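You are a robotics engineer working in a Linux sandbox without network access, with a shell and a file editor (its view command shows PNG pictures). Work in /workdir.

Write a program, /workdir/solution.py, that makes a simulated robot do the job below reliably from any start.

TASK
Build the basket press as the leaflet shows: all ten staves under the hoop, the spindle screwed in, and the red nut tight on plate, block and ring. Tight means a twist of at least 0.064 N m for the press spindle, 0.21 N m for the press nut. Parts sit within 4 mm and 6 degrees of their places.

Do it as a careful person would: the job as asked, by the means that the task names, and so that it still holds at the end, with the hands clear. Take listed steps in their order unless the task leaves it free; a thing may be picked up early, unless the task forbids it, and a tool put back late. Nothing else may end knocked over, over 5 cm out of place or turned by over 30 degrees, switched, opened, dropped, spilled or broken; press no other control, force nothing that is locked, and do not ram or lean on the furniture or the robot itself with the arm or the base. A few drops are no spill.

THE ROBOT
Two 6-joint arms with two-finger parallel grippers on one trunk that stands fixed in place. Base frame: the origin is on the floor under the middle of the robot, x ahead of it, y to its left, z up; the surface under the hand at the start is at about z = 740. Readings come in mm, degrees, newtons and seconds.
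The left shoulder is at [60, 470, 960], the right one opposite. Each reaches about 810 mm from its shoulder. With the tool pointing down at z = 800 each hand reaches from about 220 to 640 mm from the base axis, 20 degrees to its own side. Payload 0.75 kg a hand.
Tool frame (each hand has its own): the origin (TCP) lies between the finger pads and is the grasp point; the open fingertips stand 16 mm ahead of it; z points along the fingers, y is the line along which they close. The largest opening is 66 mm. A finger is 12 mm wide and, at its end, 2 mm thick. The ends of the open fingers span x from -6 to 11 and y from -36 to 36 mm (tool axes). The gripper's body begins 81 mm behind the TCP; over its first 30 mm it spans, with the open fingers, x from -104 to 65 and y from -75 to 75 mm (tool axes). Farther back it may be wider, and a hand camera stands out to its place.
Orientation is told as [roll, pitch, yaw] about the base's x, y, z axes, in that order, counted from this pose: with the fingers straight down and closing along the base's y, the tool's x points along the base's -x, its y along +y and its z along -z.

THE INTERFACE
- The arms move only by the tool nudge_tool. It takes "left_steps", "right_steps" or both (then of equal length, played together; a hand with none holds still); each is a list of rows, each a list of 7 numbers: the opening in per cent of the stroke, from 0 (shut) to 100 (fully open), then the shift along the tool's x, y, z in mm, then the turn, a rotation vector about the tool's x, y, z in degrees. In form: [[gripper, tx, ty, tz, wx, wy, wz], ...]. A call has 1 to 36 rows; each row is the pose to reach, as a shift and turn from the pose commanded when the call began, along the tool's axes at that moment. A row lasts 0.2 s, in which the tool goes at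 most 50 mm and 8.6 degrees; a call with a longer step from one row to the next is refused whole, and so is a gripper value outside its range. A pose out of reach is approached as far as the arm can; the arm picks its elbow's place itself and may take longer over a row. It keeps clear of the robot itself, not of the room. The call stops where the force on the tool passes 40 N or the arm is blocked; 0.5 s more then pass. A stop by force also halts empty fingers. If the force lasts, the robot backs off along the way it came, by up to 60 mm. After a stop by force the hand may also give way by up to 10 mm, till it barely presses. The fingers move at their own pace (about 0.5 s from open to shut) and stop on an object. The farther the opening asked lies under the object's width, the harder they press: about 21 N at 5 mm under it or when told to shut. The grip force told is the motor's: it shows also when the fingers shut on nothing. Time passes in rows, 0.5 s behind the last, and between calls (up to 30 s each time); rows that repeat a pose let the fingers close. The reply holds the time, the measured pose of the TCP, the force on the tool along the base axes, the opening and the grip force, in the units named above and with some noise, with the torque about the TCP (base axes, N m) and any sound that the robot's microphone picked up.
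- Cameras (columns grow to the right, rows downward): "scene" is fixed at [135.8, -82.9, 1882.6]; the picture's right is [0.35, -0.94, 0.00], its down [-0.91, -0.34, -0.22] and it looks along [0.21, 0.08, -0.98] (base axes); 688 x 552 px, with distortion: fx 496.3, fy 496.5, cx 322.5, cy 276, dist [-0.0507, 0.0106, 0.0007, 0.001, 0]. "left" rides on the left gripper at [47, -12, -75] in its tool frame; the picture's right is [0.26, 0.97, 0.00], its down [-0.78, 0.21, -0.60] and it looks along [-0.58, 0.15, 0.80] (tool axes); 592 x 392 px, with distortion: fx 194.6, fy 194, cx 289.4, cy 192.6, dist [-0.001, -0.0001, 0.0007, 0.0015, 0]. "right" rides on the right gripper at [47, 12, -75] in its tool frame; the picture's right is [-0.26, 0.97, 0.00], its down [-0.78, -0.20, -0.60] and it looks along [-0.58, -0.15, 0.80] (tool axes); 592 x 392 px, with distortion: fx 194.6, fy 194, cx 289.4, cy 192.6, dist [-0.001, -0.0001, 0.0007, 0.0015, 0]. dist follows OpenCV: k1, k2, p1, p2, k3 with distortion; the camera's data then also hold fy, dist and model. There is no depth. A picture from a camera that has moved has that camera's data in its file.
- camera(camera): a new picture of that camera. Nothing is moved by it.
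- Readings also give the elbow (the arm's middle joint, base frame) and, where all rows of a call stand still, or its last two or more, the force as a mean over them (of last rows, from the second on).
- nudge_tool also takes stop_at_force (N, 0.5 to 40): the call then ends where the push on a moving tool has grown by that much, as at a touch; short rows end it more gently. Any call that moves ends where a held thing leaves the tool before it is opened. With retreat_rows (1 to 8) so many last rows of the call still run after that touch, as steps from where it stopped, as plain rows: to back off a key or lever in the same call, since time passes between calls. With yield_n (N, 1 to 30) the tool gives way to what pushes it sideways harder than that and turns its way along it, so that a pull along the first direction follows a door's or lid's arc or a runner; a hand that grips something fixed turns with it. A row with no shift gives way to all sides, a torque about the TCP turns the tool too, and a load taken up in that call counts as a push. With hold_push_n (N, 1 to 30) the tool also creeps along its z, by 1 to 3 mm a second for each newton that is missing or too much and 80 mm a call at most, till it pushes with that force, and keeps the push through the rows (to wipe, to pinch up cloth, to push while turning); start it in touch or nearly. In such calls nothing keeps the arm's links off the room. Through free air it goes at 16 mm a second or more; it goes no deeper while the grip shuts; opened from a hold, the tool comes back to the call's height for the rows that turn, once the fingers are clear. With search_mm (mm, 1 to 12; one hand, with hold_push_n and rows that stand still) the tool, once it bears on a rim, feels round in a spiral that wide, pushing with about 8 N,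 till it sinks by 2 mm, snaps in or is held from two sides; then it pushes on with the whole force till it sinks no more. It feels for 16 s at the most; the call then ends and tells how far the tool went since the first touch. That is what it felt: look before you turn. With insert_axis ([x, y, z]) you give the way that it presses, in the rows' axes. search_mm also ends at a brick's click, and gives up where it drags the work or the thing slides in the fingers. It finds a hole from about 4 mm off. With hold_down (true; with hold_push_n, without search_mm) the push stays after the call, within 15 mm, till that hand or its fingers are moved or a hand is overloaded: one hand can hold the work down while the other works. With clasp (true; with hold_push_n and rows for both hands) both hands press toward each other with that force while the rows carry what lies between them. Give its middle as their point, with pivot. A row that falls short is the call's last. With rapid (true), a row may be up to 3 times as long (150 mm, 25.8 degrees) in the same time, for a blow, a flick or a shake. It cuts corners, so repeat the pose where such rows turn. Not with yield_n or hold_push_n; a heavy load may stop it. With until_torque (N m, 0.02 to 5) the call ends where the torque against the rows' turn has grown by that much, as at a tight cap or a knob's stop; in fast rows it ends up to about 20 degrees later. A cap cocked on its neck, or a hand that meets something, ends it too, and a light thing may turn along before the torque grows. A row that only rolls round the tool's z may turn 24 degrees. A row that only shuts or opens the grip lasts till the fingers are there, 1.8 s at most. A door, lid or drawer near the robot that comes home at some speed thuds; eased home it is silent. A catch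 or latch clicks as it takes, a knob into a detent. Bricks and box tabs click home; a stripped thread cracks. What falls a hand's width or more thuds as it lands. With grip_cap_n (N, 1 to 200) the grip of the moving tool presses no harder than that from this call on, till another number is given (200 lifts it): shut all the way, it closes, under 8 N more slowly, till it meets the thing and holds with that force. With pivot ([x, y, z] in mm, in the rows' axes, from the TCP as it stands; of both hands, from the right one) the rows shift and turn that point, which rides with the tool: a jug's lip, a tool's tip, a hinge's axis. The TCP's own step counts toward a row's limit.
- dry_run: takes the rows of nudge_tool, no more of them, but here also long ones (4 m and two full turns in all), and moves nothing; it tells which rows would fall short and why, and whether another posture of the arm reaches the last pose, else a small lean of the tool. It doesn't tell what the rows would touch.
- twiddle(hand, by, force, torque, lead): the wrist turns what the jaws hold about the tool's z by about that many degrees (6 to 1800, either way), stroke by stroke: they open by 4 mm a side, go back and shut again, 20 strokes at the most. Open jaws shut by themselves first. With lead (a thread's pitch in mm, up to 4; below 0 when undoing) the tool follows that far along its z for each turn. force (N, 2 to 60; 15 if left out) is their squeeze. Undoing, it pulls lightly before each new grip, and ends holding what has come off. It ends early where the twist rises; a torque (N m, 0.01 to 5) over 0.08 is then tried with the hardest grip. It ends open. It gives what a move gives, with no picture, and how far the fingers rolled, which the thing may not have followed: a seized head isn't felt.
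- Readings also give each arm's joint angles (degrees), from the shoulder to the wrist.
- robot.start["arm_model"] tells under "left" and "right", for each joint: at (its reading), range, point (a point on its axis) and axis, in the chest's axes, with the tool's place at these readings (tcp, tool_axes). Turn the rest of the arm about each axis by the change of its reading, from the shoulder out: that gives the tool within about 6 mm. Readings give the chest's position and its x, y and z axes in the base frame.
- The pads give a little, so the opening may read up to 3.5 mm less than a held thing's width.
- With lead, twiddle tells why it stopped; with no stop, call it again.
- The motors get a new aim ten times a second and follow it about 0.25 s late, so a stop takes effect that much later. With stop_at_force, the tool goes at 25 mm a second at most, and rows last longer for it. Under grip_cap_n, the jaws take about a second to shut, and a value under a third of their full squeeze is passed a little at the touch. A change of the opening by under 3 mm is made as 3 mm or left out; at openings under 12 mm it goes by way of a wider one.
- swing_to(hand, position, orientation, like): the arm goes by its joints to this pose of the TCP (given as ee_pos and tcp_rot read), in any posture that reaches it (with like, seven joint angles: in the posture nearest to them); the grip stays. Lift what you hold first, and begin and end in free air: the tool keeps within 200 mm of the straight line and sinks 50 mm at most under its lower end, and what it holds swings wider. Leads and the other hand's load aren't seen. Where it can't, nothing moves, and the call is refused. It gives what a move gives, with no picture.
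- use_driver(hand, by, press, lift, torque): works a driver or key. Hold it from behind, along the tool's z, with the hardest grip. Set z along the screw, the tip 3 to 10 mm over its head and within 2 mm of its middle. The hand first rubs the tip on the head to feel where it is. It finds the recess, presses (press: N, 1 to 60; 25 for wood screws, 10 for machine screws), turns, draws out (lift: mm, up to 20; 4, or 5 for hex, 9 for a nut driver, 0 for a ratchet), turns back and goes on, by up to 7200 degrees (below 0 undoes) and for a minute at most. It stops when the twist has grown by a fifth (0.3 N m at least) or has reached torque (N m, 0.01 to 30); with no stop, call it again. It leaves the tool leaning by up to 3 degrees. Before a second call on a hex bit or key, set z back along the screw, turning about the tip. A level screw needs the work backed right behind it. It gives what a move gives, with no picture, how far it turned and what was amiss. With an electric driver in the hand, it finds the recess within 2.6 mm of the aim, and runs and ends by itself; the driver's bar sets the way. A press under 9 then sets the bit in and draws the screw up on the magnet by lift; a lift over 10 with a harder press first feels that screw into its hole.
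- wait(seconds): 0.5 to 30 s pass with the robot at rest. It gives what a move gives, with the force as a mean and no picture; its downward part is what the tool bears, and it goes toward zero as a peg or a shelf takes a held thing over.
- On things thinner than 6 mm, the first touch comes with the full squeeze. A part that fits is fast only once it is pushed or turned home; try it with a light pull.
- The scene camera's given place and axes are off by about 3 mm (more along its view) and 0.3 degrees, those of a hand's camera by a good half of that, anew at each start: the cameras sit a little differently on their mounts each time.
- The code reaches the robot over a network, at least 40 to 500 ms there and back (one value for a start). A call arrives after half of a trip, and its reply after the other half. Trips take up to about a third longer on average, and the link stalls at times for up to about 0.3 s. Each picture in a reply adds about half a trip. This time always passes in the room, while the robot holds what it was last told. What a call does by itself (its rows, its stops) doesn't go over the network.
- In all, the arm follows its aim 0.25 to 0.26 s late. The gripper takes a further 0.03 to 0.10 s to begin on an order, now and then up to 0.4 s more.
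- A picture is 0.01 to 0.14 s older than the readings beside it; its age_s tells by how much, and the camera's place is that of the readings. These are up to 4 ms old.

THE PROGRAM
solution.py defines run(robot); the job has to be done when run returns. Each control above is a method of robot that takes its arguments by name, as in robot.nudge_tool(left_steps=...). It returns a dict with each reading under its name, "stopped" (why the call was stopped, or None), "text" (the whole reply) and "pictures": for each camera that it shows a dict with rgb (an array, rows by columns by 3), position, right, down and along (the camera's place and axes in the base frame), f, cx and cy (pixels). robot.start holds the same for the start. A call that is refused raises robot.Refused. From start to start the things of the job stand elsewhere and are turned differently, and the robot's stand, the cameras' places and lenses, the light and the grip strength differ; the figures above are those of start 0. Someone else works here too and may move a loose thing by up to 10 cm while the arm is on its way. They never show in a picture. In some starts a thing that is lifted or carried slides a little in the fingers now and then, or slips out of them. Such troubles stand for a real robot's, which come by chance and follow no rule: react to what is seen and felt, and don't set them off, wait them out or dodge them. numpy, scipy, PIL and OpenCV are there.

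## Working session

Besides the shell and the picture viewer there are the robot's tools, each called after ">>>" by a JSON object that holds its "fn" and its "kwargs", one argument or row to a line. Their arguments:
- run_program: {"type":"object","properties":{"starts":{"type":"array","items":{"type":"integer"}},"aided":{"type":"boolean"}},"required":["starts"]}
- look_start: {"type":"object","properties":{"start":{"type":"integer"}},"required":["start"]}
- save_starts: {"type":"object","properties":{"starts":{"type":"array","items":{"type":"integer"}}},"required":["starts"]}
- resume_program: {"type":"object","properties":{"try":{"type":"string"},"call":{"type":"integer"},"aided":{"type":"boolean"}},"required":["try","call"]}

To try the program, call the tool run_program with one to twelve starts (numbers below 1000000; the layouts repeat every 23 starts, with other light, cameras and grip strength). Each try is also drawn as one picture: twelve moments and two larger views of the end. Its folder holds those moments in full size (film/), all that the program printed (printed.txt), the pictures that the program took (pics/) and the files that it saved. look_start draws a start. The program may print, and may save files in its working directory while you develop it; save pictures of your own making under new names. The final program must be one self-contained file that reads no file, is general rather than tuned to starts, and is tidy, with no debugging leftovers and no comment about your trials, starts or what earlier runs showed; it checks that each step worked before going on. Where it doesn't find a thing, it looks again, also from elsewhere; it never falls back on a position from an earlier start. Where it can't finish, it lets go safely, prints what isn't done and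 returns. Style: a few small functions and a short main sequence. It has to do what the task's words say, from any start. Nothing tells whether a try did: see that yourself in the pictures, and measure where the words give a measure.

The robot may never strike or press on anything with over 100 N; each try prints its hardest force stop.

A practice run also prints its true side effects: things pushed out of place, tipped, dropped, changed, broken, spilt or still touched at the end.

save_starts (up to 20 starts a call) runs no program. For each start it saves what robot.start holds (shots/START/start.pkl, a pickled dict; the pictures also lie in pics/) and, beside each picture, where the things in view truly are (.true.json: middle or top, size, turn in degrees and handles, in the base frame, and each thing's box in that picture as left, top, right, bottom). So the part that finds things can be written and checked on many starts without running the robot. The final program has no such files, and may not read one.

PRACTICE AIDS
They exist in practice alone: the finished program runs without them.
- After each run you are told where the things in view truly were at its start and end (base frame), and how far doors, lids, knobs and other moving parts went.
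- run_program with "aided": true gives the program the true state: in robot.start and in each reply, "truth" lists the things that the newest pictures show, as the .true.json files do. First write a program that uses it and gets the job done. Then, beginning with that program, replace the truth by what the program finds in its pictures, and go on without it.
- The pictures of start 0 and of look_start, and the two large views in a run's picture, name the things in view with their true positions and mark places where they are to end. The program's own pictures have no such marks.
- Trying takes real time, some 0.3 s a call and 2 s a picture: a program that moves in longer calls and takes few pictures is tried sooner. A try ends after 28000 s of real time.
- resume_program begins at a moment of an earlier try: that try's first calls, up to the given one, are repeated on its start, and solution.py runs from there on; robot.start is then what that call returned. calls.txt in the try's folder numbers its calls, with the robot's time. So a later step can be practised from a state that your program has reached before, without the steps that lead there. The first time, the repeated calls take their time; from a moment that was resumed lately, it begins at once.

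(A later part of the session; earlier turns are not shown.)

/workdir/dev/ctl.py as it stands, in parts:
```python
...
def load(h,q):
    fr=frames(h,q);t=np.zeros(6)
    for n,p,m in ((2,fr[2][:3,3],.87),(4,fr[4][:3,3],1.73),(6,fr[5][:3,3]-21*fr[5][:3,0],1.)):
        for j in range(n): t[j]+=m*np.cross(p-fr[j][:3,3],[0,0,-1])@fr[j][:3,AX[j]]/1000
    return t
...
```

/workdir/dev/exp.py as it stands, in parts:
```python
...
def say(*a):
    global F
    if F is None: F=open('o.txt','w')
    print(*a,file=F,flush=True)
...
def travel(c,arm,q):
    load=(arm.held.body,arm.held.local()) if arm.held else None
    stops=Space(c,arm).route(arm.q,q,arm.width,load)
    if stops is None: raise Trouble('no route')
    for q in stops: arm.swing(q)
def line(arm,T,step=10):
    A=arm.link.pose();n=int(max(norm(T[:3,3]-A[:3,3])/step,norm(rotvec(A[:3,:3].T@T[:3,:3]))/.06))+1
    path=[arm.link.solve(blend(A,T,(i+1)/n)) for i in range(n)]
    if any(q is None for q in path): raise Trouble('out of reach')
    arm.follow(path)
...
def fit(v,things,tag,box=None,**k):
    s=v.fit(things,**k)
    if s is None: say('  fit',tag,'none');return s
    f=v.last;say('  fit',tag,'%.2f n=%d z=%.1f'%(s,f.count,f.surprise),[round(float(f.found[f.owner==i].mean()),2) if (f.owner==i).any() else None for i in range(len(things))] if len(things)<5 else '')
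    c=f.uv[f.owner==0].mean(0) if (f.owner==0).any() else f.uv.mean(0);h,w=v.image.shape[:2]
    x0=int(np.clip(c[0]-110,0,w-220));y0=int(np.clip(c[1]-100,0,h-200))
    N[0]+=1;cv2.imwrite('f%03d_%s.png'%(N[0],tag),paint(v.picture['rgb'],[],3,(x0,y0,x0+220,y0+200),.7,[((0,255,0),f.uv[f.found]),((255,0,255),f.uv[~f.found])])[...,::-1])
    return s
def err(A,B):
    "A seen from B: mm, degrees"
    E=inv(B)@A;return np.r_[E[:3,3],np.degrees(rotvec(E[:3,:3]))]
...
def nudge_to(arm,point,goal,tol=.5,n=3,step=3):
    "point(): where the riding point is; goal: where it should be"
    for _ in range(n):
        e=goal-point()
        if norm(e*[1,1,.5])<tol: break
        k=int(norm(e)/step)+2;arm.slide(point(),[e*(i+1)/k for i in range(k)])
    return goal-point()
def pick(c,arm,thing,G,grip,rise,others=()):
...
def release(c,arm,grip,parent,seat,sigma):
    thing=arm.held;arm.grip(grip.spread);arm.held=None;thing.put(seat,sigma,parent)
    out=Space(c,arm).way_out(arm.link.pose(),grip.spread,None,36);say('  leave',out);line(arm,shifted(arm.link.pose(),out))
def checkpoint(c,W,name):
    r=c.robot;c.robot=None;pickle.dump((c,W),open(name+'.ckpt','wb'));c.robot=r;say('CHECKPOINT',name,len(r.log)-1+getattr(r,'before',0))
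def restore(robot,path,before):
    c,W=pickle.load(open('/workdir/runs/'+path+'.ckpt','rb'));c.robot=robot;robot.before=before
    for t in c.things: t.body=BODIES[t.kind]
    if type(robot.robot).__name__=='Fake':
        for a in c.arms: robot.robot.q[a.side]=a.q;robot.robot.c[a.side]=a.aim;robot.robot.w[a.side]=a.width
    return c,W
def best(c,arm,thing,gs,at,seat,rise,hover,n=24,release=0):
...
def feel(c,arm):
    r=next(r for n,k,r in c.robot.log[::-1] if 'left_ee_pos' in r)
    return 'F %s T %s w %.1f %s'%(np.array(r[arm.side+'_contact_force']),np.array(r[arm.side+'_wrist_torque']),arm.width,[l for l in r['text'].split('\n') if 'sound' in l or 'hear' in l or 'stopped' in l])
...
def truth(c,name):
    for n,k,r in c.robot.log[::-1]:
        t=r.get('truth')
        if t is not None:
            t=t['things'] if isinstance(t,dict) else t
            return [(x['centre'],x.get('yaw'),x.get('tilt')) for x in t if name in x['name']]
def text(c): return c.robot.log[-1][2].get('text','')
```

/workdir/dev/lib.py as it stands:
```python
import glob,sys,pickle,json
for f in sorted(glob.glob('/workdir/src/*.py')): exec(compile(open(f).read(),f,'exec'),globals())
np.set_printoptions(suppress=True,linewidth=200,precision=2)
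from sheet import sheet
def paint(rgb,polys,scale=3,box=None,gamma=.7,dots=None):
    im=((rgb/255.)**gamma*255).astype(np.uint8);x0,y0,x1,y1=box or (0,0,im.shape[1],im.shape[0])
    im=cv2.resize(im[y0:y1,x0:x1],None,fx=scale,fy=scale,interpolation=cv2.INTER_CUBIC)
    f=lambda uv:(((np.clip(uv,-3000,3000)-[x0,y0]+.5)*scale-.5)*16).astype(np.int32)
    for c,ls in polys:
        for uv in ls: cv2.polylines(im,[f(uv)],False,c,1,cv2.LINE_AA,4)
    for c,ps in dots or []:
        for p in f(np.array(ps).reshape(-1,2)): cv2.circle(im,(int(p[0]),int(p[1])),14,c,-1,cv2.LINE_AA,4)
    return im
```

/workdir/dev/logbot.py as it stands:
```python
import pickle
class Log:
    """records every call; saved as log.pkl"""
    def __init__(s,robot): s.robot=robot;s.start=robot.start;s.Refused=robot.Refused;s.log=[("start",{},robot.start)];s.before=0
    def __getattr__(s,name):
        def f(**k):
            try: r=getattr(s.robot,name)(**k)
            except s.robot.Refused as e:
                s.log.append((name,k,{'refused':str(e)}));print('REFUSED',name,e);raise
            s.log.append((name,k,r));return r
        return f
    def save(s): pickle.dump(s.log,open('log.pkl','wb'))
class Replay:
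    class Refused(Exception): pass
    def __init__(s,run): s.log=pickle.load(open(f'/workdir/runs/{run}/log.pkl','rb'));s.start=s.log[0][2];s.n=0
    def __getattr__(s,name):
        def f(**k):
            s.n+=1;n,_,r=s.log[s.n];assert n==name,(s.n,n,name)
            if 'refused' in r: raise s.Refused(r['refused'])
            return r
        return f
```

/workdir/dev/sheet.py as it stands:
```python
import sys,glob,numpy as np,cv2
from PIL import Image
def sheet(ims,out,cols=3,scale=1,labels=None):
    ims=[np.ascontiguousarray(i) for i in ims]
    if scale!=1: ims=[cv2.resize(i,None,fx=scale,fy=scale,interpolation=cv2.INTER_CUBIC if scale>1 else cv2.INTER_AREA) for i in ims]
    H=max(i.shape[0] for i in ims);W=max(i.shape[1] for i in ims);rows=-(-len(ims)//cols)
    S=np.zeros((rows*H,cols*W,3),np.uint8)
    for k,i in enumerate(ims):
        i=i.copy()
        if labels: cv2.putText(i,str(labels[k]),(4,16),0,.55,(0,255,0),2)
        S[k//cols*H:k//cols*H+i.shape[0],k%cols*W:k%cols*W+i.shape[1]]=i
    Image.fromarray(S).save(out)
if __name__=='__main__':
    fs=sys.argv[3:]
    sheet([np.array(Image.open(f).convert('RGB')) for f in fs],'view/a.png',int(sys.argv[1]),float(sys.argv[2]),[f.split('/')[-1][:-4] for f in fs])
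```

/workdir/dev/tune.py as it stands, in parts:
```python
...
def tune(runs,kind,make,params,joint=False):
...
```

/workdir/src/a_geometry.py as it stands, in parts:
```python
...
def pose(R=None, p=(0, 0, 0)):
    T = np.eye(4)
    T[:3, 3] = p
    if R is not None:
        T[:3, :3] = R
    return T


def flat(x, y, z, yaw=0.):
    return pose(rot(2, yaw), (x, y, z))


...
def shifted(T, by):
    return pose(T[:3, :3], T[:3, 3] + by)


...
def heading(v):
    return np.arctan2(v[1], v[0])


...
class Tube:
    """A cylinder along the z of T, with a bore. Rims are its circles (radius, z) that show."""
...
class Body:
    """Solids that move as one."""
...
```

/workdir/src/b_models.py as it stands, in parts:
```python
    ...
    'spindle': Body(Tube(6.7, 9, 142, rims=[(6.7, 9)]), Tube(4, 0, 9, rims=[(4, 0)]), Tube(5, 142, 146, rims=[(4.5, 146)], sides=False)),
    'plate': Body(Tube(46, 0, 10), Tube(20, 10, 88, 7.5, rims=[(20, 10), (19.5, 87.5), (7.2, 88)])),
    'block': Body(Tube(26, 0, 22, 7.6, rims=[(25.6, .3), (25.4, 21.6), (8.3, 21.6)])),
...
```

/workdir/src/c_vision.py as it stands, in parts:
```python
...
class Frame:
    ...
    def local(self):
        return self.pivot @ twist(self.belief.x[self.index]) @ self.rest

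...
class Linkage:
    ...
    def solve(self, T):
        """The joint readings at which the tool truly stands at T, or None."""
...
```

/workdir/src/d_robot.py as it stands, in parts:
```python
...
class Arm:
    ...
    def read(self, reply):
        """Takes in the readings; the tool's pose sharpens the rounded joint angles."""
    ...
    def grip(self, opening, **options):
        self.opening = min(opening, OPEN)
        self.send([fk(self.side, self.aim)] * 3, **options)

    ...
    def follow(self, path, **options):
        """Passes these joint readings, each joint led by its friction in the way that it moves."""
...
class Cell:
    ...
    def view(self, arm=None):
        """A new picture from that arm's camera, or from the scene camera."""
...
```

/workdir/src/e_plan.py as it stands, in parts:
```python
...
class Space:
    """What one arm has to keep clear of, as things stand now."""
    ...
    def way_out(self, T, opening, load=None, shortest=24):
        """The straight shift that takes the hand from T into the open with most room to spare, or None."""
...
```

```bash
cd /workdir && cat > solution.py <<'EOF'
import sys;sys.path.insert(0,'/workdir/dev')
from exp import *
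def run(robot):
    robot=Log(robot)
    try:
        c,W=restore(robot,'019_start0/strokes',94);L,R=c.arms;s=W['spindle'];base=W['base']
        goal=lambda h:tf(base.pose(),(0,0,FLOOR+h))
        def obs(tag):
            s.put(flat(0,0,FLOOR+(s.pose()[:3,3]-goal(0))[2]),(.3,.3,2,.1,.1,.1),base);fit(c.view(L),[s,base],tag);say('  err',s.pose()[:3,3]-goal(0),truth(c,'spindle'))
        obs('s')
        g=GRIPS['spindle'][5];at=lambda a:s.pose()@flat(0,0,0,a)@g.tool
        a0,a1=radians(82),radians(10)
        def arc(a,b,drop=0,**k):
            n=int(abs(b-a)/radians(7))+1
            R.follow([R.link.solve(shifted(at(a+(b-a)*(i+1)/n),-UP*drop*(i+1)/n)) for i in range(n)],**k)
        now=lambda:heading(R.link.pose()[:3,2])-heading(base.pose()[:3,0])
        for k in range(17):
            arc(now(),a0);R.grip(0)
            arc(a0,a1,.4);say('stroke',k,err(R.link.pose(),at(a1)),feel(c,R),truth(c,'spindle'))
            if k in(0,16): say(text(c))
            R.grip(26)
            if k%4==3: obs('s')
            if k==7: checkpoint(c,W,'late')
        obs('s');checkpoint(c,W,'tight')
    finally: robot.save()
EOF
python3 dev/fake.py; tail -2 /tmp/fake/o.txt
```

```text
calls 68 pics 6 sim 152.2000000000001 cpu 1.7161850929260254
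  err [ 0.   -0.   -2.67] None
CHECKPOINT tight 168
```

>>> {"fn": "resume_program", "kwargs": {
  "try": "019_start0",
  "call": 94,
  "aided": true
}}

```text
start 0: the program ran to its end; ended at 307 s after 74 calls; force stops 0; side effects: none; picture: runs/020_start0/film.png
truly, at the start (base frame, mm): oak stave middle [404.0, 340.0, 800.0], turned -91.0 degrees; oak stave middle [404.0, 298.0, 800.0], turned -91.0 degrees; oak stave middle [403.0, 256.0, 800.0], turned -91.0 degrees; oak stave middle [403.0, 214.0, 800.0], turned -91.0 degrees; oak stave middle [402.0, 172.0, 800.0], turned -91.0 degrees; oak stave middle [484.0, 340.0, 800.0], turned -91.0 degrees; oak stave middle [484.0, 298.0, 800.0], turned -91.0 degrees; oak stave middle [483.0, 256.0, 800.0], turned -91.0 degrees; oak stave middle [483.0, 214.0, 800.0], turned -91.0 degrees; oak stave middle [482.0, 172.0, 800.0], turned -91.0 degrees; basket hoop middle [598.0, -126.0, 749.0], turned -75.0 degrees; press plate middle [739.0, -366.0, 784.0], turned -80.0 degrees; pressure block middle [306.0, -347.0, 751.0], turned -99.0 degrees; thrust ring middle [333.0, -151.0, 745.0], turned -152.0 degrees; press spindle middle [482.0, -315.0, 819.0], turned -93.0 degrees; press nut middle [407.0, 50.0, 753.0], turned 139.0 degrees
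truly, at the end (base frame, mm): oak stave middle [404.0, 340.0, 800.0], turned -91.0 degrees; oak stave middle [404.0, 298.0, 800.0], turned -91.0 degrees; oak stave middle [403.0, 256.0, 800.0], turned -91.0 degrees; oak stave middle [484.0, 340.0, 800.0], turned -91.0 degrees; oak stave middle [484.0, 298.0, 800.0], turned -91.0 degrees; oak stave middle [483.0, 256.0, 800.0], turned -91.0 degrees; oak stave middle [483.0, 214.0, 800.0], turned -91.0 degrees; oak stave middle [482.0, 172.0, 800.0], turned -91.0 degrees; basket hoop middle [598.0, -126.0, 749.0], turned -75.0 degrees; press plate middle [739.0, -366.0, 784.0], turned -80.0 degrees; pressure block middle [306.0, -347.0, 751.0], turned -99.0 degrees; press spindle middle [545.0, 35.0, 845.0], turned -92.0 degrees; press nut middle [407.0, 50.0, 753.0], turned 139.0 degrees; stave holder middle [443.0, 256.0, 754.0], turned -91.0 degrees; leaflet middle [801.0, 46.0, 873.0], turned -88.0 degrees; spindle holder middle [481.0, -315.0, 760.0], turned -93.0 degrees
```

```bash
cd /workdir && cut -c1-700 runs/020_start0/o.txt
```

```text
  fit s 0.70 n=144 z=1.0 [0.7, 0.7]
  err [ 0.08  0.13 -2.01] [([545.0, 35.0, 851.0], -70.0, 0)]
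stroke 0 [ 0.68 -1.37  0.83 -0.11 -0.19  0.  ] F [-1.9 -3.9 -0.3] T [0.05 0.01 0.07] w 12.8 [] [([545.0, 35.0, 851.0], -142.0, 0)]
time: 153.6
left_ee_pos: [414.3, 87.9, 910.4]
left_tcp_rot: [-1.0, -58.6, -21.0]
left_contact_force: [-0.3, -0.5, -1.1]
left_wrist_torque: [0.01, 0.01, -0.03]
left_gripper_width: 66.0
left_finger_force: 0.1
left_joint angles: [58.3, 19.7, 0.0, 114.2, -101.4, 30.9, 124.6]
left_elbow: [143.0, 335.9, 1221.9]
right_ee_pos: [541.3, 37.8, 912.4]
right_tcp_rot: [1.7, -50.8, 8.5]
right_contact_force: [-1.9, -3.9, -0.3]
right_wrist_torque: [0.05, 0.01, 0.07]
right_gripper_width: 12.8
right_finger_force: 21.0
right_joint angles: [55.5, 56.7, 0.0, 40.2, -44.1, 51.6, 64.6]
right_elbow: [220.9, -236.0, 1075.0]
right joints allow a turn about the tool's z of: [110.0, -240.0]
chest position: [0.2, 0.1, 960.1]
chest axes: [[1.0, 0.0, -0.0001], [0.0, 1.0, 0.0], [0.0001, 0.0, 1.0]]
stroke 1 [ 0.74 -1.22  1.75  0.05 -0.06  0.35] F [-4.4 -6.2  0.9] T [0.2  0.04 0.06] w 13.0 [] [([545.0, 35.0, 850.0], 143.0, 0)]
stroke 2 [ 0.24 -1.35  1.23 -0.12  0.11 -0.  ] F [-0.9 -2.9 -0.6] T [ 0.11 -0.1   0.06] w 13.1 [] [([545.0, 35.0, 850.0], 69.0, 0)]
stroke 3 [-0.4  -1.39  1.26 -0.07  0.1   0.3 ] F [-2.1 -4.5 -0.3] T [0.17 0.   0.08] w 13.1 [] [([545.0, 35.0, 850.0], -4.0, 0)]
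  fit s 0.69 n=143 z=1.2 [0.51, 0.73]
  err [ 0.12  0.28 -1.67] [([545.0, 35.0, 850.0], -4.0, 0)]
stroke 4 [ 0.65 -1.55  1.3   0.24 -0.01  0.31] F [-2.9 -4.1 -0.5] T [ 0.17 -0.08  0.05] w 13.0 [] [([545.0, 35.0, 849.0], -79.0, 0)]
stroke 5 [ 0.87 -1.5   1.04 -0.19  0.19 -0.1 ] F [-3.6 -4.3  1.2] T [ 0.1  -0.02  0.07] w 13.1 [] [([545.0, 35.0, 849.0], -156.0, 0)]
stroke 6 [ 0.24 -1.44  1.81 -0.11  0.23  0.29] F [-2.1 -5.5  0.5] T [0.14 0.04 0.07] w 13.1 [] [([545.0, 35.0, 848.0], 132.0, 0)]
stroke 7 [ 0.72 -1.37  1.37 -0.01  0.18  0.03] F [-3.5 -5.3  0.1] T [0.11 0.05 0.07] w 13.1 [] [([545.0, 35.0, 848.0], 64.0, 0)]
  fit s 0.69 n=142 z=0.9 [0.59, 0.71]
  err [ 0.09  0.22 -1.72] [([545.0, 35.0, 848.0], 64.0, 0)]
CHECKPOINT late 129
stroke 8 [ 0.58 -1.18  1.46 -0.08  0.18 -0.  ] F [-3.6 -5.3  0.3] T [0.15 0.04 0.03] w 13.0 [] [([545.0, 35.0, 848.0], -15.0, 0)]
stroke 9 [ 0.95 -1.57  1.95 -0.17  0.25  0.16] F [ 0.  -2.1 -1.8] T [0.14 0.02 0.06] w 13.1 [] [([545.0, 35.0, 847.0], -90.0, 0)]
stroke 10 [ 0.04 -1.47  1.32 -0.05 -0.17  0.28] F [-2.6 -4.6  0.7] T [0.09 0.05 0.05] w 13.1 [] [([545.0, 35.0, 847.0], -160.0, 0)]
stroke 11 [ 0.16 -1.53  1.25  0.07  0.13  0.15] F [-0.4 -4.6 -0.7] T [ 0.16 -0.02  0.05] w 12.8 [] [([545.0, 35.0, 846.0], 127.0, 0)]
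  fit s 0.70 n=145 z=1.0 [0.57, 0.73]
  err [ 0.1   0.21 -1.32] [([545.0, 35.0, 846.0], 127.0, 0)]
stroke 12 [ 0.26 -1.38  1.86 -0.15  0.09 -0.04] F [-2.6 -4.9  0.7] T [ 0.12 -0.01  0.05] w 12.8 [] [([545.0, 35.0, 846.0], 50.0, 0)]
stroke 13 [ 0.64 -1.36  1.42 -0.25  0.03  0.19] F [-2.4 -4.9 -0.2] T [0.18 0.05 0.08] w 13.1 [] [([545.0, 35.0, 845.0], -23.0, 0)]
stroke 14 [ 0.14 -1.22  1.35  0.03  0.   -0.6 ] F [-3.6 -5.4  0. ] T [0.04 0.01 0.18] w 13.2 [] [([545.0, 35.0, 845.0], -86.0, 0)]
stroke 15 [-0.16 -1.4   1.71 -0.09  0.01 -0.32] F [-1.8 -3.7  0.3] T [ 0.07 -0.02  0.14] w 13.2 [] [([545.0, 35.0, 845.0], -92.0, 0)]
  fit s 0.69 n=143 z=0.4 [0.57, 0.72]
  err [ 0.04  0.08 -1.59] [([545.0, 35.0, 845.0], -92.0, 0)]
stroke 16 [ 0.97 -0.99  1.08  0.08  0.28 -0.27] F [-4.  -7.  -0.1] T [0.04 0.04 0.12] w 13.2 [] [([545.0, 35.0, 845.0], -93.0, 0)]
time: 305.2
left_ee_pos: [414.3, 87.9, 910.3]
left_tcp_rot: [-1.1, -58.6, -20.9]
left_contact_force: [-0.1, 0.4, 0.0]
left_wrist_torque: [-0.04, -0.02, 0.0]
left_gripper_width: 66.0
left_finger_force: 0.1
left_joint angles: [58.3, 19.7, 0.0, 114.2, -101.4, 30.9, 124.7]
left_elbow: [143.0, 335.9, 1221.9]
right_ee_pos: [541.2, 38.0, 912.5]
right_tcp_rot: [1.2, -50.3, 8.9]
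right_contact_force: [-4.0, -7.0, -0.1]
right_wrist_torque: [0.04, 0.04, 0.12]
right_gripper_width: 13.2
right_finger_force: 21.4
right_joint angles: [55.5, 57.2, 0.0, 39.0, -43.4, 52.4, 63.5]
right_elbow: [220.9, -236.2, 1072.0]
right joints allow a turn about the tool's z of: [110.0, -240.0]
chest position: [0.1, 0.1, 960.1]
chest axes: [[1.0, 0.0, 0.0], [0.0, 1.0, 0.0], [0.0, 0.0, 1.0]]
  fit s 0.68 n=141 z=1.0 [0.59, 0.7]
  err [ 0.1   0.23 -1.22] [([545.0, 35.0, 845.0], -92.0, 0)]
CHECKPOINT tight 168
```

```bash
cd /workdir && cat runs/016_start0/solution.py runs/017_start0/solution.py; cat runs/017_start0/o.txt | cut -c1-200; cat dev/lib.py
```

```text
import sys;sys.path.insert(0,'/workdir/dev')
from exp import *
def stave(c,W,i,k,grip,t1,t2,off=(0,0)):
    L,R=c.arms;s=W[f's{i}'];base=W['base']
    pick(c,L,s,turns(2)[t1]@grip.tool,grip,26,[W[f's{j}'] for j in range(10) if j!=i and W[f's{j}'].parent is W['rack']])
    seat=POCKETS[k]@turns(2)[t2]@turns(2)[t1];load=(s.body,s.local())
    tool=lambda h:shifted(base.pose()@seat,h*UP)@inv(s.local())
    out=Space(c,L).way_out(tool(26),L.width,load);say('place',k,'out',out)
    travel(c,L,L.link.solve(shifted(tool(26),out)));fit(c.view(L),[s,base],'far');line(L,tool(26))
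    foot=lambda:s.pose()[:3,3];goal=lambda h:tf(base.pose()@seat,(*off,h))
    for h in (22,21):
        fit(c.view(L),[s,base],'hover');say('  err',err(s.pose(),base.pose()@seat))
        nudge_to(L,foot,goal(h))
    fit(c.view(L),[s,base],'hover');say('  err own',err(s.pose(),base.pose()@seat))
    x,P=c.belief.x.copy(),c.belief.P.copy();c.belief.P[np.ix_(s.index,s.index)]+=np.diag([2,2,2,.0002,.0002,.0002])
    fit(c.view(R),[s,base],'obs');say('  err obs',err(s.pose(),base.pose()@seat));c.belief.x,c.belief.P=x,P
    for h in (18,15,12,8,4,0,-3):
        nudge_to(L,foot,goal(h),.1,1);say('  down',h,err(s.pose(),base.pose()@seat))
    fit(c.view(L),[s,base],'in');say('  err own',err(s.pose(),base.pose()@seat))
    release(c,L,grip,base,seat,(.5,.5,1,1.5,1,1));fit(c.view(L),[s,base],'after');fit(c.view(R),[s,base],'afterobs');say('  final',err(s.pose(),base.pose()@seat))
def choose(c,W,i,k,gs):
    L=c.arms[0];sp=Space(c,L,False);best=(1e9,)
    for g in gs:
        cs=[]
        for T in (W[f's{i}'].pose(),W['base'].pose()@POCKETS[k]):
            o=[]
            for t in (0,1):
                q=L.link.solve(T@turns(2)[t]@g.tool);q2=L.link.solve(shifted(T@turns(2)[t]@g.tool,30*UP))
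                o.append((1e9 if q is None or q2 is None else strain(q2)+cramp(sp.gap(q,g.spread)),t))
            cs.append(min(o))
        if g.cost+cs[0][0]+cs[1][0]<best[0]: best=(g.cost+cs[0][0]+cs[1][0],g,cs[0][1],cs[1][1])
    say('choose',i,k,best[0],best[1].width,np.degrees(np.arccos(-best[1].tool[2,2])),best[1].tool[2,0]);return best[1:]
def run(robot):
    robot=Log(robot)
    try:
        c,W=setup0(robot);L,R=c.arms;calibrate(c,W)
        travel(c,L,L.link.solve(aimed(L,(745,70,930),radians(-20),radians(70),170)));c.view(L);travel(c,L,REST['left'])
        travel(c,R,R.link.solve(aimed(R,(543,37,800),radians(80),radians(55),290)))
        for i,k,off in ((0,9,(0,0)),(1,1,(0,0)),(2,7,(0,1.5)),(3,3,(1.5,0)),(4,5,(0,-2.5))): stave(c,W,i,k,*choose(c,W,i,k,[g for g in GRIPS['stave'] if g.tool[2,2]<-.6]),off)
    finally: robot.save()
import sys;sys.path.insert(0,'/workdir/dev')
from exp import *
def run(robot):
    robot=Log(robot)
    try:
        c,W=setup0(robot);L,R=c.arms;calibrate(c,W);s=W['spindle'];base=W['base']
        seat=base.pose()@flat(0,0,FLOOR)
        g,G,G2=best(c,R,s,[g for g in GRIPS['spindle'] if abs(g.tool[2,0]+.766)<.01],s.pose(),seat,44,30)
        pick(c,R,s,G,g,44,[W['holder']])
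        travel(c,L,L.link.solve(aimed(L,(543,37,850),radians(-20),radians(60),230)))
        tool=lambda h:shifted(base.pose()@flat(0,0,FLOOR)@G2@inv(G),h*UP)@inv(s.local())
        travel(c,R,R.link.solve(tool(50)));fit(c.view(R),[s,base],'far');fit(c.view(L),[s,base],'obs');line(R,tool(6))
        foot=lambda:s.pose()[:3,3];goal=lambda h:tf(base.pose(),(0,0,FLOOR+h))
        for h in (3,3):
            fit(c.view(R),[s,base],'own');say('  err',foot()-goal(0));fit(c.view(L),[s,base],'obs');say('  err',foot()-goal(0),s.pose()[:3,2])
            nudge_to(R,foot,goal(h))
        checkpoint(c,W,'hover')
        for h in (0,-3,-6,-9,-12):
            nudge_to(R,foot,goal(h),.1,1);say('  down',h,foot()-goal(0),feel(c,R))
        fit(c.view(L),[s,base],'in');say('  err',foot()-goal(0))
        checkpoint(c,W,'in')
    finally: robot.save()
  fit scene 0.81 n=117 z=2.7 [0.81]
  fit cal 0.75 n=144 z=1.4 [0.75]
  fit calst 0.64 n=44 z=1.9 
  fit cal 0.75 n=153 z=2.6 [0.75]
  fit calst 0.65 n=103 z=1.4 
  fit cal 0.68 n=122 z=1.7 [0.68]
  fit calst 0.52 n=31 z=1.7 
  fit cal 0.79 n=161 z=2.8 [0.79]
  fit calst 0.68 n=131 z=2.1 
choose spindle 2.3587063959152905 50.0 -0.766044443118978
pick out [ 25.63 -28.46  32.14] gap 8.225079144866616
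  fit pre 0.79 n=50 z=1.6 [0.94, 0.33]
  fit near 0.93 n=62 z=2.5 [0.97, 0.62]
  at [ 0.05 -0.54 -0.19] [-0.43 -0.32  0.21 -0.02 -0.37 -0.26]
  width 12.7 [ 1.22  0.17 -0.55 -0.09  0.37  0.33]
  lift out [ 0.  0. 24.]
  fit held 0.98 n=40 z=1.8 [0.98]
  inhand [ 0.52  0.18  0.3   0.25  0.39 -0.24]
  fit far 0.84 n=65 z=1.1 [0.76, 0.94]
  fit obs 0.68 n=136 z=3.1 [0.56, 0.71]
  fit own 0.87 n=118 z=2.7 [0.71, 0.95]
  err [-2.36  0.2   2.24]
  fit obs 0.67 n=132 z=1.8 [0.46, 0.72]
  err [-2.72 -0.23  2.49] [0. 0. 1.]
  fit own 0.88 n=118 z=0.8 [0.76, 0.93]
  err [-0.06 -1.13  1.69]
  fit obs 0.71 n=144 z=0.6 [0.47, 0.77]
  err [-0.1  -1.19  1.74] [0.   0.01 1.  ]
import glob,sys,pickle,json
for f in sorted(glob.glob('/workdir/src/*.py')): exec(compile(open(f).read(),f,'exec'),globals())
np.set_printoptions(suppress=True,linewidth=200,precision=2)
from sheet import sheet
def paint(rgb,polys,scale=3,box=None,gamma=.7,dots=None):
    im=((rgb/255.)**gamma*255).astype(np.uint8);x0,y0,x1,y1=box or (0,0,im.shape[1],im.shape[0])
    im=cv2.resize(im[y0:y1,x0:x1],None,fx=scale,fy=scale,interpolation=cv2.INTER_CUBIC)
    f=lambda uv:(((np.clip(uv,-3000,3000)-[x0,y0]+.5)*scale-.5)*16).astype(np.int32)
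    for c,ls in polys:
        for uv in ls: cv2.polylines(im,[f(uv)],False,c,1,cv2.LINE_AA,4)
    for c,ps in dots or []:
        for p in f(np.array(ps).reshape(-1,2)): cv2.circle(im,(int(p[0]),int(p[1])),14,c,-1,cv2.LINE_AA,4)
    return im
```

```bash
cd /workdir && cat > solution.py <<'EOF'
import sys;sys.path.insert(0,'/workdir/dev')
from exp import *
NAMES=dict(plate='plate',block='block',ring='thrust',nut='nut')
def put_on(c,W,arm,name,z,top,drop,gs=None):
    t=W[name];base=W['base'];s=W['spindle'];seat=lambda:base.pose()@flat(0,0,z)
    sp_things=c.things;c.things=[x for x in sp_things if x is not s]
    g,G,G2=best(c,arm,t,gs or GRIPS[name],t.pose(),seat(),10,top-z+6,release=drop);c.things=sp_things
    pick(c,arm,t,G,g,8);say('  truth',truth(c,NAMES[name]),t.pose()[:3,3])
    S=G2@inv(G)
    tool=lambda h:shifted(seat()@S,h*UP)@inv(t.local())
    h0=top-z
    travel(c,arm,arm.link.solve(tool(h0+30)));fit(c.view(arm),[t,base,s],'far');line(arm,tool(h0+5))
    foot=lambda:t.pose()[:3,3];goal=lambda h:tf(seat(),(0,0,h))
    for h in (4,3):
        fit(c.view(arm),[t,s,base],'own');say('  err',foot()-goal(0),t.pose()[:3,2],truth(c,NAMES[name]))
        nudge_to(arm,foot,goal(h0+h))
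    for h in (0,-4,-8):
        if h0+h<drop: break
        nudge_to(arm,foot,goal(h0+h),.1,1);say('  down',h,foot()-goal(h0),feel(c,arm),truth(c,NAMES[name]))
    if name=='nut': return
    line(arm,tool(drop),5);say('  low',foot()-goal(0),feel(c,arm),truth(c,NAMES[name]))
    release(c,arm,g,base,flat(0,0,z)@S,(.5,.5,1,.3,.3,1));say(text(c)[-200:] if 'sound' in text(c) else '')
    fit(c.view(arm),[t,s,base],'after');say('  final',foot()-goal(0),truth(c,NAMES[name]))
def run(robot):
    robot=Log(robot)
    try:
        c,W=restore(robot,'020_start0/tight',168);L,R=c.arms;s=W['spindle'];base=W['base']
        s.put(flat(0,0,FLOOR-10),(.3,.3,.5,.1,.1,.1),base)
        line(R,shifted(R.link.pose(),Space(c,R).way_out(R.link.pose(),26,None,50)));fit(c.view(R),[s,base],'sp');say(s.pose()[:3,3])
        top=FLOOR+136
        put_on(c,W,R,'plate',FLOOR,top,3)
        put_on(c,W,R,'block',FLOOR+88,top,3)
        put_on(c,W,R,'ring',FLOOR+110,top,3)
        checkpoint(c,W,'stack')
    finally: robot.save()
EOF
python3 dev/fake.py; grep -v fit /tmp/fake/o.txt | cut -c1-150
```

```text
calls 56 pics 22 sim 104.60000000000011 cpu 4.905186414718628
[543.05  36.79 771.94]
choose plate 4.438374567509659 50.0 -0.766044443118978
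pick out [ 0.  0. 50.] gap 8.133196219538952
  at [ 0.34 -0.11 -0.33] [-0.03  0.01 -0.49  0.09  0.01  0.16]
  width 10.0 [ 0.03 -0.01  0.49 -0.09 -0.01 -0.16]
  lift out [ 0.  0. 24.]
  inhand [ 0.03  0.    0.49 -0.   -0.01 -0.  ]
  truth None [ 739.28 -366.12  771.63]
  err [  0.36   0.06 140.76] [-0.  0.  1.] None
  err [ -0.02   0.07 139.93] [-0.  0.  1.] None
  down 0 [ 0.8  -1.02  0.87] F [0 0 0] T [0 0 0] w 10.0 [] None
  down -4 [ 0.83 -0.57 -3.92] F [0 0 0] T [0 0 0] w 10.0 [] None
  down -8 [ 0.39 -0.34 -7.79] F [0 0 0] T [0 0 0] w 10.0 [] None
  low [-0.07  0.12  3.04] F [0 0 0] T [0 0 0] w 10.0 [] None
  leave [23.29 24.5  72.5 ]

  final [0. 0. 0.] None
choose block 5.567420810126 40.00000000000001 -0.6427876096865393
pick out [ 0.  0. 50.] gap 4.614598066780445
  at [-0.15  0.26 -0.4 ] [-0.03 -0.   -0.5   0.01 -0.    0.  ]
  width 10.0 [ 0.03  0.    0.5  -0.01  0.   -0.  ]
  lift out [ 0.  0. 24.]
  inhand [ 0.03  0.    0.5   0.    0.   -0.  ]
  truth None [ 305.95 -346.72  771.62]
  err [ 0.01  0.38 52.66] [-0.  0.  1.] None
  err [ 0.01  0.38 52.66] [-0.  0.  1.] None
  down 0 [ 0.4  -0.29  0.13] F [0 0 0] T [0 0 0] w 10.0 [] None
  down -4 [ 0.64 -0.54 -3.89] F [0 0 0] T [0 0 0] w 10.0 [] None
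  down -8 [ 0.53 -0.44 -7.76] F [0 0 0] T [0 0 0] w 10.0 [] None
  low [0.01 0.02 3.01] F [0 0 0] T [0 0 0] w 10.0 [] None
  leave [ 0.  0. 36.]

  final [ 0. -0.  0.] None
choose ring 6.914940591548853 40.00000000000001 -0.6427876096865393
pick out [ 0.  0. 50.] gap 2.6159274884898878
  at [-0.26  0.1  -0.43] [-0.06  0.03 -0.51  0.01  0.    0.  ]
  width 10.0 [ 0.06 -0.03  0.51 -0.01 -0.   -0.  ]
  lift out [ 0.  0. 24.]
  inhand [ 0.06  0.    0.51  0.   -0.    0.  ]
  truth None [ 332.74 -150.89  771.63]
  err [ 0.01  0.38 30.67] [-0.  0.  1.] None
  err [ 0.01  0.38 30.67] [-0.  0.  1.] None
  down 0 [ 0.4  -0.29  0.13] F [0 0 0] T [0 0 0] w 10.0 [] None
  down -4 [ 0.63 -0.54 -3.89] F [0 0 0] T [0 0 0] w 10.0 [] None
  down -8 [ 0.53 -0.43 -7.72] F [0 0 0] T [0 0 0] w 10.0 [] None
  low [0.01 0.01 3.  ] F [0 0 0] T [0 0 0] w 10.0 [] None
  leave [ 0.  0. 36.]

  final [0. 0. 0.] None
CHECKPOINT stack 246
```

>>> {"fn": "resume_program", "kwargs": {
  "try": "020_start0",
  "call": 168,
  "aided": true
}}

```text
start 0: the program crashed; ended at 323 s after 13 calls; force stops 0; side effects: bp plate is still touched; picture: runs/021_start0/film.png
truly, at the start (base frame, mm): oak stave middle [404.0, 340.0, 800.0], turned -91.0 degrees; oak stave middle [404.0, 298.0, 800.0], turned -91.0 degrees; oak stave middle [403.0, 256.0, 800.0], turned -91.0 degrees; oak stave middle [403.0, 214.0, 800.0], turned -91.0 degrees; oak stave middle [402.0, 172.0, 800.0], turned -91.0 degrees; oak stave middle [484.0, 340.0, 800.0], turned -91.0 degrees; oak stave middle [484.0, 298.0, 800.0], turned -91.0 degrees; oak stave middle [483.0, 256.0, 800.0], turned -91.0 degrees; oak stave middle [483.0, 214.0, 800.0], turned -91.0 degrees; oak stave middle [482.0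, 172.0, 800.0], turned -91.0 degrees; basket hoop middle [598.0, -126.0, 749.0], turned -75.0 degrees; press plate middle [739.0, -366.0, 784.0], turned -80.0 degrees; pressure block middle [306.0, -347.0, 751.0], turned -99.0 degrees; thrust ring middle [333.0, -151.0, 745.0], turned -152.0 degrees; press spindle middle [482.0, -315.0, 819.0], turned -93.0 degrees; press nut middle [407.0, 50.0, 753.0], turned 139.0 degrees
truly, at the end (base frame, mm): oak stave middle [404.0, 340.0, 800.0], turned -91.0 degrees; oak stave middle [404.0, 298.0, 800.0], turned -91.0 degrees; oak stave middle [403.0, 256.0, 800.0], turned -91.0 degrees; oak stave middle [484.0, 340.0, 800.0], turned -91.0 degrees; oak stave middle [484.0, 298.0, 800.0], turned -91.0 degrees; oak stave middle [483.0, 256.0, 800.0], turned -91.0 degrees; oak stave middle [483.0, 214.0, 800.0], turned -91.0 degrees; oak stave middle [482.0, 172.0, 800.0], turned -91.0 degrees; basket hoop middle [598.0, -126.0, 749.0], turned -75.0 degrees; press plate middle [737.0, -368.0, 812.0], turned -80.0 degrees; pressure block middle [306.0, -347.0, 751.0], turned -99.0 degrees; thrust ring middle [333.0, -151.0, 745.0], turned -152.0 degrees; press spindle middle [545.0, 35.0, 845.0], turned -92.0 degrees; press nut middle [407.0, 50.0, 753.0], turned 139.0 degrees; stave holder middle [443.0, 256.0, 754.0], turned -91.0 degrees; spindle holder middle [481.0, -315.0, 760.0], turned -93.0 degrees
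Traceback (most recent call last):
  File "solution.py", line 31, in run
    put_on(c,W,R,'plate',FLOOR,top,3)
    ~~~~~~^^^^^^^^^^^^^^^^^^^^^^^^^^^
  File "solution.py", line 12, in put_on
    travel(c,arm,arm.link.solve(tool(h0+30)));fit(c.view(arm),[t,base,s],'far');line(arm,tool(h0+5))
    ~~~~~~^^^^^^^^^^^^^^^^^^^^^^^^^^^^^^^^^^^
  File "/workdir/dev/exp.py", line 21, in travel
    stops=Space(c,arm).route(arm.q,q,arm.width,load)
  File "/workdir/src/e_plan.py", line 56, in route
    floor = min(self.gap(a, opening, load), self.gap(b, opening, load), ROOMY) - 3
                                            ~~~~~~~~^^^^^^^^^^^^^^^^^^
  File "/workdir/src/e_plan.py", line 20, in gap
    for body, T in arm_bodies(self.arm.side, q, opening, tool) + ([(load[0], tool @ load[1])] if load else []):
                   ~~~~~~~~~~^^^^^^^^^^^^^^^^^^^^^^^^^^^^^^^^^
  File "/workdir/src/b_models.py", line 68, in arm_bodies
    chain = frames(side, q)
  File "/workdir/src/a_geometry.py", line 89, in frames
    for axis, offset, angle in zip(JOINT_AXIS, JOINT_OFFSET, q):
                               ~~~^^^^^^^^^^^^^^^^^^^^^^^^^^^^^
TypeError: 'NoneType' object is not iterable
```

```bash
cd /workdir && cut -c1-200 runs/021_start0/o.txt; tail -3 runs/021_start0/printed.txt
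```

```text
  fit sp 0.82 n=41 z=0.7 [0.71, 0.95]
[542.98  36.64 771.79]
choose plate 4.433488062268634 50.0 -0.766044443118978
pick out [ 0.  0. 50.] gap 8.133239150104039
  fit pre 0.61 n=42 z=2.2 [0.61]
  fit near 0.62 n=68 z=1.8 [0.62]
  at [-0.71  0.78 -0.89] [-1.25 -0.57  0.11 -0.38  0.59 -0.53]
  width 41.2 [ 2.48  1.67 -0.16  0.27 -0.64  0.53]
  lift out [ 0.  0. 24.]
  fit held 0.72 n=76 z=3.8 [0.72]
  inhand [ 3.    0.61 -1.    0.07 -4.45  0.1 ]
  truth [([737.0, -368.0, 812.0], -80.0, 1)] [ 738.71 -367.96  766.99]
    for axis, offset, angle in zip(JOINT_AXIS, JOINT_OFFSET, q):
                               ~~~^^^^^^^^^^^^^^^^^^^^^^^^^^^^^
TypeError: 'NoneType' object is not iterable
```

```bash
cd /workdir && python3 dev/sheet.py 4 0.7 runs/021_start0/f0*.png
```

```text
(no output)
```

View /workdir/view/a.png

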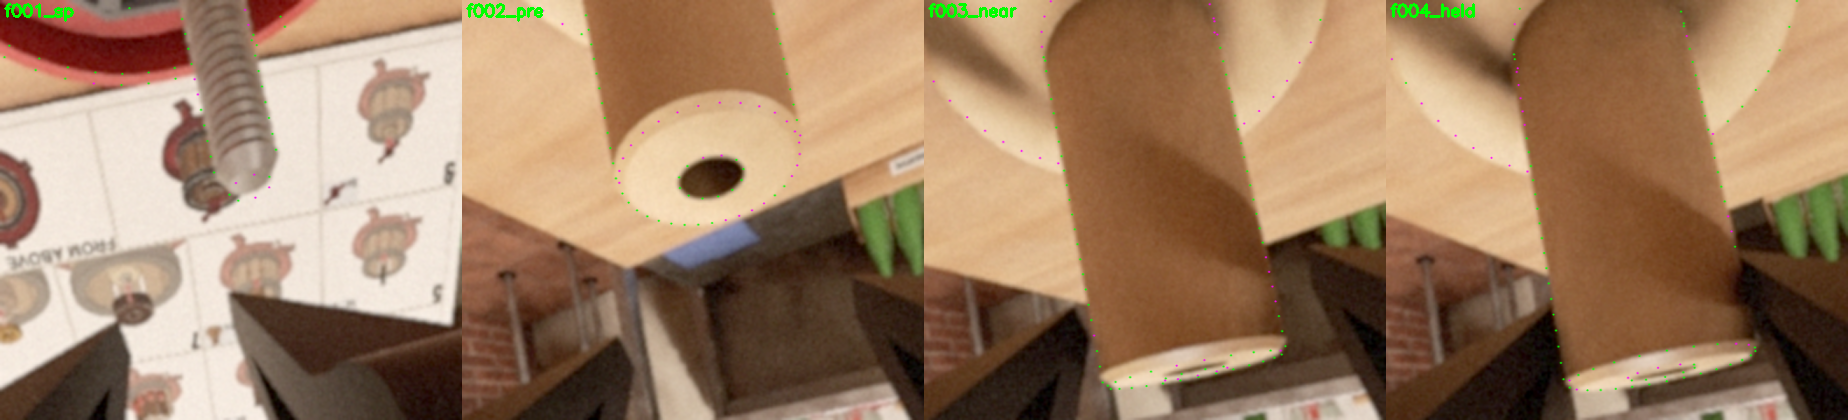

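```bash
cd /workdir && cat dev/tune.py; cat dev/rep.py; python3 - <<'EOF'
import json,glob
d=json.load(open('/workdir/shots/0/pics/000_scene.true.json'))
for t in d['things'][10:]: print(t)
print([k for k in d])
EOF
```

```text
"replay a run, and at each fit of the given kind score alternative bodies"
import runpy,os,sys
from logbot import Replay
import lib
from lib import *
def tune(runs,kind,make,params,joint=False):
    orig=View.fit;tot={p:[] for p in params};bodies={p:make(*p) for p in params}
    def fit(v,things,**k):
        mine=[t for t in things if t.kind==kind] or ([t for t in [things[0].parent] if getattr(t,'kind',0)==kind] if joint else [])
        if mine:
            B=v.camera.belief;old=mine[0].body;P=B.P.copy();row={}
            for t in mine: B.P[t.index,t.index]+=np.r_[1,1,1,radians([.3,.3,.3])**2]
            for p in params:
                for t in mine: t.body=bodies[p]
                s=orig(v,mine,commit=False)
                if s is not None: row[p]=(v.last.count,len(v.last.found),(v.last.found*np.exp(-(v.last.offset/.6)**2)).sum())
            if len(row)==len(params):
                for p in params: tot[p].append(row[p])
            for t in mine: t.body=old
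            B.P=P
        return orig(v,things,**k)
    View.fit=fit;os.makedirs('/tmp/rep',exist_ok=True);os.chdir('/tmp/rep')
    for r in runs:
        try: runpy.run_path(f'/workdir/runs/{r}/solution.py')['run'](Replay(r))
        except (IndexError,AssertionError) as e: print('ended',repr(e))
    View.fit=orig
    for p in sorted(params,key=lambda p:-np.sum(tot[p],0)[2]/np.sum(tot[p],0)[1])[:8]: a=np.sum(tot[p],0);print(kind,p,len(tot[p]),'%.3f %.3f'%(a[0]/a[1],a[2]/a[1]))
def outline(xs,ys,z):
    corners=np.array([(xs[0],ys[0],z),(xs[1],ys[0],z),(xs[1],ys[1],z),(xs[0],ys[1],z)]);return [corners[[i-1,i]] for i in range(4)]
def stave(c,b,h):
    loops=[outline((-14+d,14-d),(-5+d,5-d),z) for d,z in ((c,0),(b,h),(b,100-h),(c,100))]
    up=[np.array([lo[0],hi[0]]) for lo,hi in zip(loops[1],loops[2])]
    pts=[(x*(14-d),y*(5-d),z) for x in (1,-1) for y in (1,-1) for d,z in ((c,0),(0,h),(0,100-h),(c,100))]
    return Body(Hull(pts,loops[1]+loops[2]+loops[3]+up))
if __name__=='__main__':
    tune(['017_start0'],'spindle',lambda a,b:Body(Tube(a,9,72,rims=[]),Tube(b,72,142,rims=[]),Tube(4,0,9,rims=[]),Tube(5,142,146,rims=[(4.5,146)],sides=False)),list(product((6,6.25,6.5,6.75,7),(6.25,6.5,6.75,7))))
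    tune(['016_start0'],'stave',stave,[(c,b,h) for c,h in ((2,2),(2.5,2.5),(2,3),(2,4),(3,3)) for b in (0,.2)])
"replays a run's log through solution.py offline (cwd /tmp/rep)"
import runpy,os,sys
from logbot import Replay
os.makedirs('/tmp/rep',exist_ok=True);os.chdir('/tmp/rep');os.system('rm -f /tmp/rep/*')
try: runpy.run_path('/workdir/solution.py')['run'](Replay(sys.argv[1]))
except IndexError: print('log ended')
{'name': 'basket hoop', 'centre': [598.0, -126.0, 749.0], 'size': [138.0, 138.0, 19.0], 'yaw': -75.0, 'tilt': 0, 'foot_top_z': [740.0, 759.0], 'box': [375, 183, 432, 239]}
{'name': 'press plate', 'centre': [739.0, -366.0, 784.0], 'size': [92.0, 92.0, 88.0], 'yaw': -80.0, 'tilt': 0, 'foot_top_z': [740.0, 828.0], 'box': [495, 172, 536, 212]}
{'name': 'pressure block', 'centre': [306.0, -347.0, 751.0], 'size': [52.0, 52.0, 22.0], 'yaw': -99.0, 'tilt': 0, 'foot_top_z': [740.0, 762.0], 'box': [445, 346, 468, 359]}
{'name': 'thrust ring', 'centre': [333.0, -151.0, 745.0], 'size': [36.0, 36.0, 10.0], 'yaw': -152.0, 'tilt': 0, 'foot_top_z': [740.0, 750.0], 'box': [369, 309, 385, 324]}
{'name': 'press spindle', 'centre': [482.0, -315.0, 819.0], 'size': [14.0, 14.0, 146.0], 'yaw': -93.0, 'tilt': 0, 'foot_top_z': [746.0, 892.0], 'box': [465, 265, 486, 282]}
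{'name': 'press nut', 'centre': [407.0, 50.0, 753.0], 'size': [30.0, 106.0, 26.0], 'yaw': 139.0, 'tilt': 0, 'foot_top_z': [740.0, 766.0], 'box': [310, 265, 320, 276]}
['time_s', 'things']
```

```bash
cd /workdir && cat > /tmp/t1.py <<'EOF'
import sys;sys.path.insert(0,'/workdir/dev')
from tune import *
mk=lambda r,c,h,b,d:Body(Tube(46,0,d,rims=[(46,0),(46,d)]),Tube(r,d,88,b,rims=[(r,d),(r,88-h),(r-c,88),(b,88)]))
try: tune(['021_start0'],'plate',mk,[(r,c,h,b,d) for r in (20,20.5,21,21.5) for c,h in((1.5,1.5),(2,2),(2.5,2.5)) for b in (7.2,7.6,8) for d in (10,12)])
except TypeError as e: print(e)
EOF
sed -i 's/except (IndexError,AssertionError) as e/except (IndexError,AssertionError,TypeError) as e/' dev/tune.py; python3 /tmp/t1.py
```

```text
ended TypeError("'NoneType' object is not iterable")
plate (20.5, 2, 2, 7.2, 12) 3 0.843 0.598
plate (20.5, 2, 2, 7.6, 12) 3 0.813 0.585
plate (21, 2, 2, 7.2, 12) 3 0.856 0.584
plate (20.5, 2, 2, 8, 12) 3 0.799 0.581
plate (21, 2, 2, 7.6, 12) 3 0.835 0.562
plate (21, 2, 2, 8, 12) 3 0.810 0.557
plate (20, 2, 2, 7.2, 12) 3 0.784 0.551
plate (21.5, 2, 2, 7.2, 10) 3 0.822 0.544
```

```bash
cd /workdir && python3 - <<'EOF'
import re
s=open('src/b_models.py').read()
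s=s.replace("'plate': Body(Tube(46, 0, 10), Tube(20, 10, 88, 7.5, rims=[(20, 10), (19.5, 87.5), (7.2, 88)])),","'plate': Body(Tube(46, 0, 12, 7.5, rims=[(46, 0), (46, 12)]), Tube(20.8, 12, 88, 7.5, rims=[(20.8, 12), (20.8, 86), (18.8, 88), (7.3, 88)])),")
open('src/b_models.py','w').write(s)
s=open('solution.py').read()
s=s.replace("t.pose(),seat(),10,top-z+6,release=drop)","t.pose(),seat(),10,top-z+45,release=drop)").replace("tool(h0+30)","tool(h0+22)")
open('solution.py','w').write(s)
EOF
python3 dev/fake.py; grep choose /tmp/fake/o.txt | cut -c1-150
```

```text
calls 55 pics 22 sim 101.0000000000001 cpu 7.041286468505859
choose plate 5.0744970352235885 50.0 -0.766044443118978
choose block 7.0629137682483325 40.00000000000001 -0.6427876096865393
choose ring 7.726405316849027 50.0 -0.766044443118978
```

>>> {"fn": "resume_program", "kwargs": {
  "try": "020_start0",
  "call": 168,
  "aided": true
}}

```text
start 0: the program ran to its end; ended at 430 s after 93 calls; force stops 0; side effects: none; picture: runs/022_start0/film.png
truly, at the start (base frame, mm): oak stave middle [404.0, 340.0, 800.0], turned -91.0 degrees; oak stave middle [404.0, 298.0, 800.0], turned -91.0 degrees; oak stave middle [403.0, 256.0, 800.0], turned -91.0 degrees; oak stave middle [403.0, 214.0, 800.0], turned -91.0 degrees; oak stave middle [402.0, 172.0, 800.0], turned -91.0 degrees; oak stave middle [484.0, 340.0, 800.0], turned -91.0 degrees; oak stave middle [484.0, 298.0, 800.0], turned -91.0 degrees; oak stave middle [483.0, 256.0, 800.0], turned -91.0 degrees; oak stave middle [483.0, 214.0, 800.0], turned -91.0 degrees; oak stave middle [482.0, 172.0, 800.0], turned -91.0 degrees; basket hoop middle [598.0, -126.0, 749.0], turned -75.0 degrees; press plate middle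 [739.0, -366.0, 784.0], turned -80.0 degrees; pressure block middle [306.0, -347.0, 751.0], turned -99.0 degrees; thrust ring middle [333.0, -151.0, 745.0], turned -152.0 degrees; press spindle middle [482.0, -315.0, 819.0], turned -93.0 degrees; press nut middle [407.0, 50.0, 753.0], turned 139.0 degrees
truly, at the end (base frame, mm): oak stave middle [404.0, 340.0, 800.0], turned -91.0 degrees; oak stave middle [404.0, 298.0, 800.0], turned -91.0 degrees; oak stave middle [403.0, 256.0, 800.0], turned -91.0 degrees; oak stave middle [403.0, 214.0, 800.0], turned -91.0 degrees; oak stave middle [484.0, 340.0, 800.0], turned -91.0 degrees; oak stave middle [484.0, 298.0, 800.0], turned -91.0 degrees; oak stave middle [483.0, 256.0, 800.0], turned -91.0 degrees; oak stave middle [483.0, 214.0, 800.0], turned -91.0 degrees; oak stave middle [482.0, 172.0, 800.0], turned -91.0 degrees; basket hoop middle [598.0, -126.0, 749.0], turned -75.0 degrees; press plate middle [545.0, 34.0, 826.0], turned -6.0 degrees; pressure block middle [545.0, 36.0, 881.0], turned -178.0 degrees; thrust ring middle [546.0, 36.0, 897.0], turned 115.0 degrees; press spindle middle [545.0, 35.0, 845.0], turned -92.0 degrees; press nut middle [407.0, 50.0, 753.0], turned 139.0 degrees; stave holder middle [443.0, 256.0, 754.0], turned -91.0 degrees
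```

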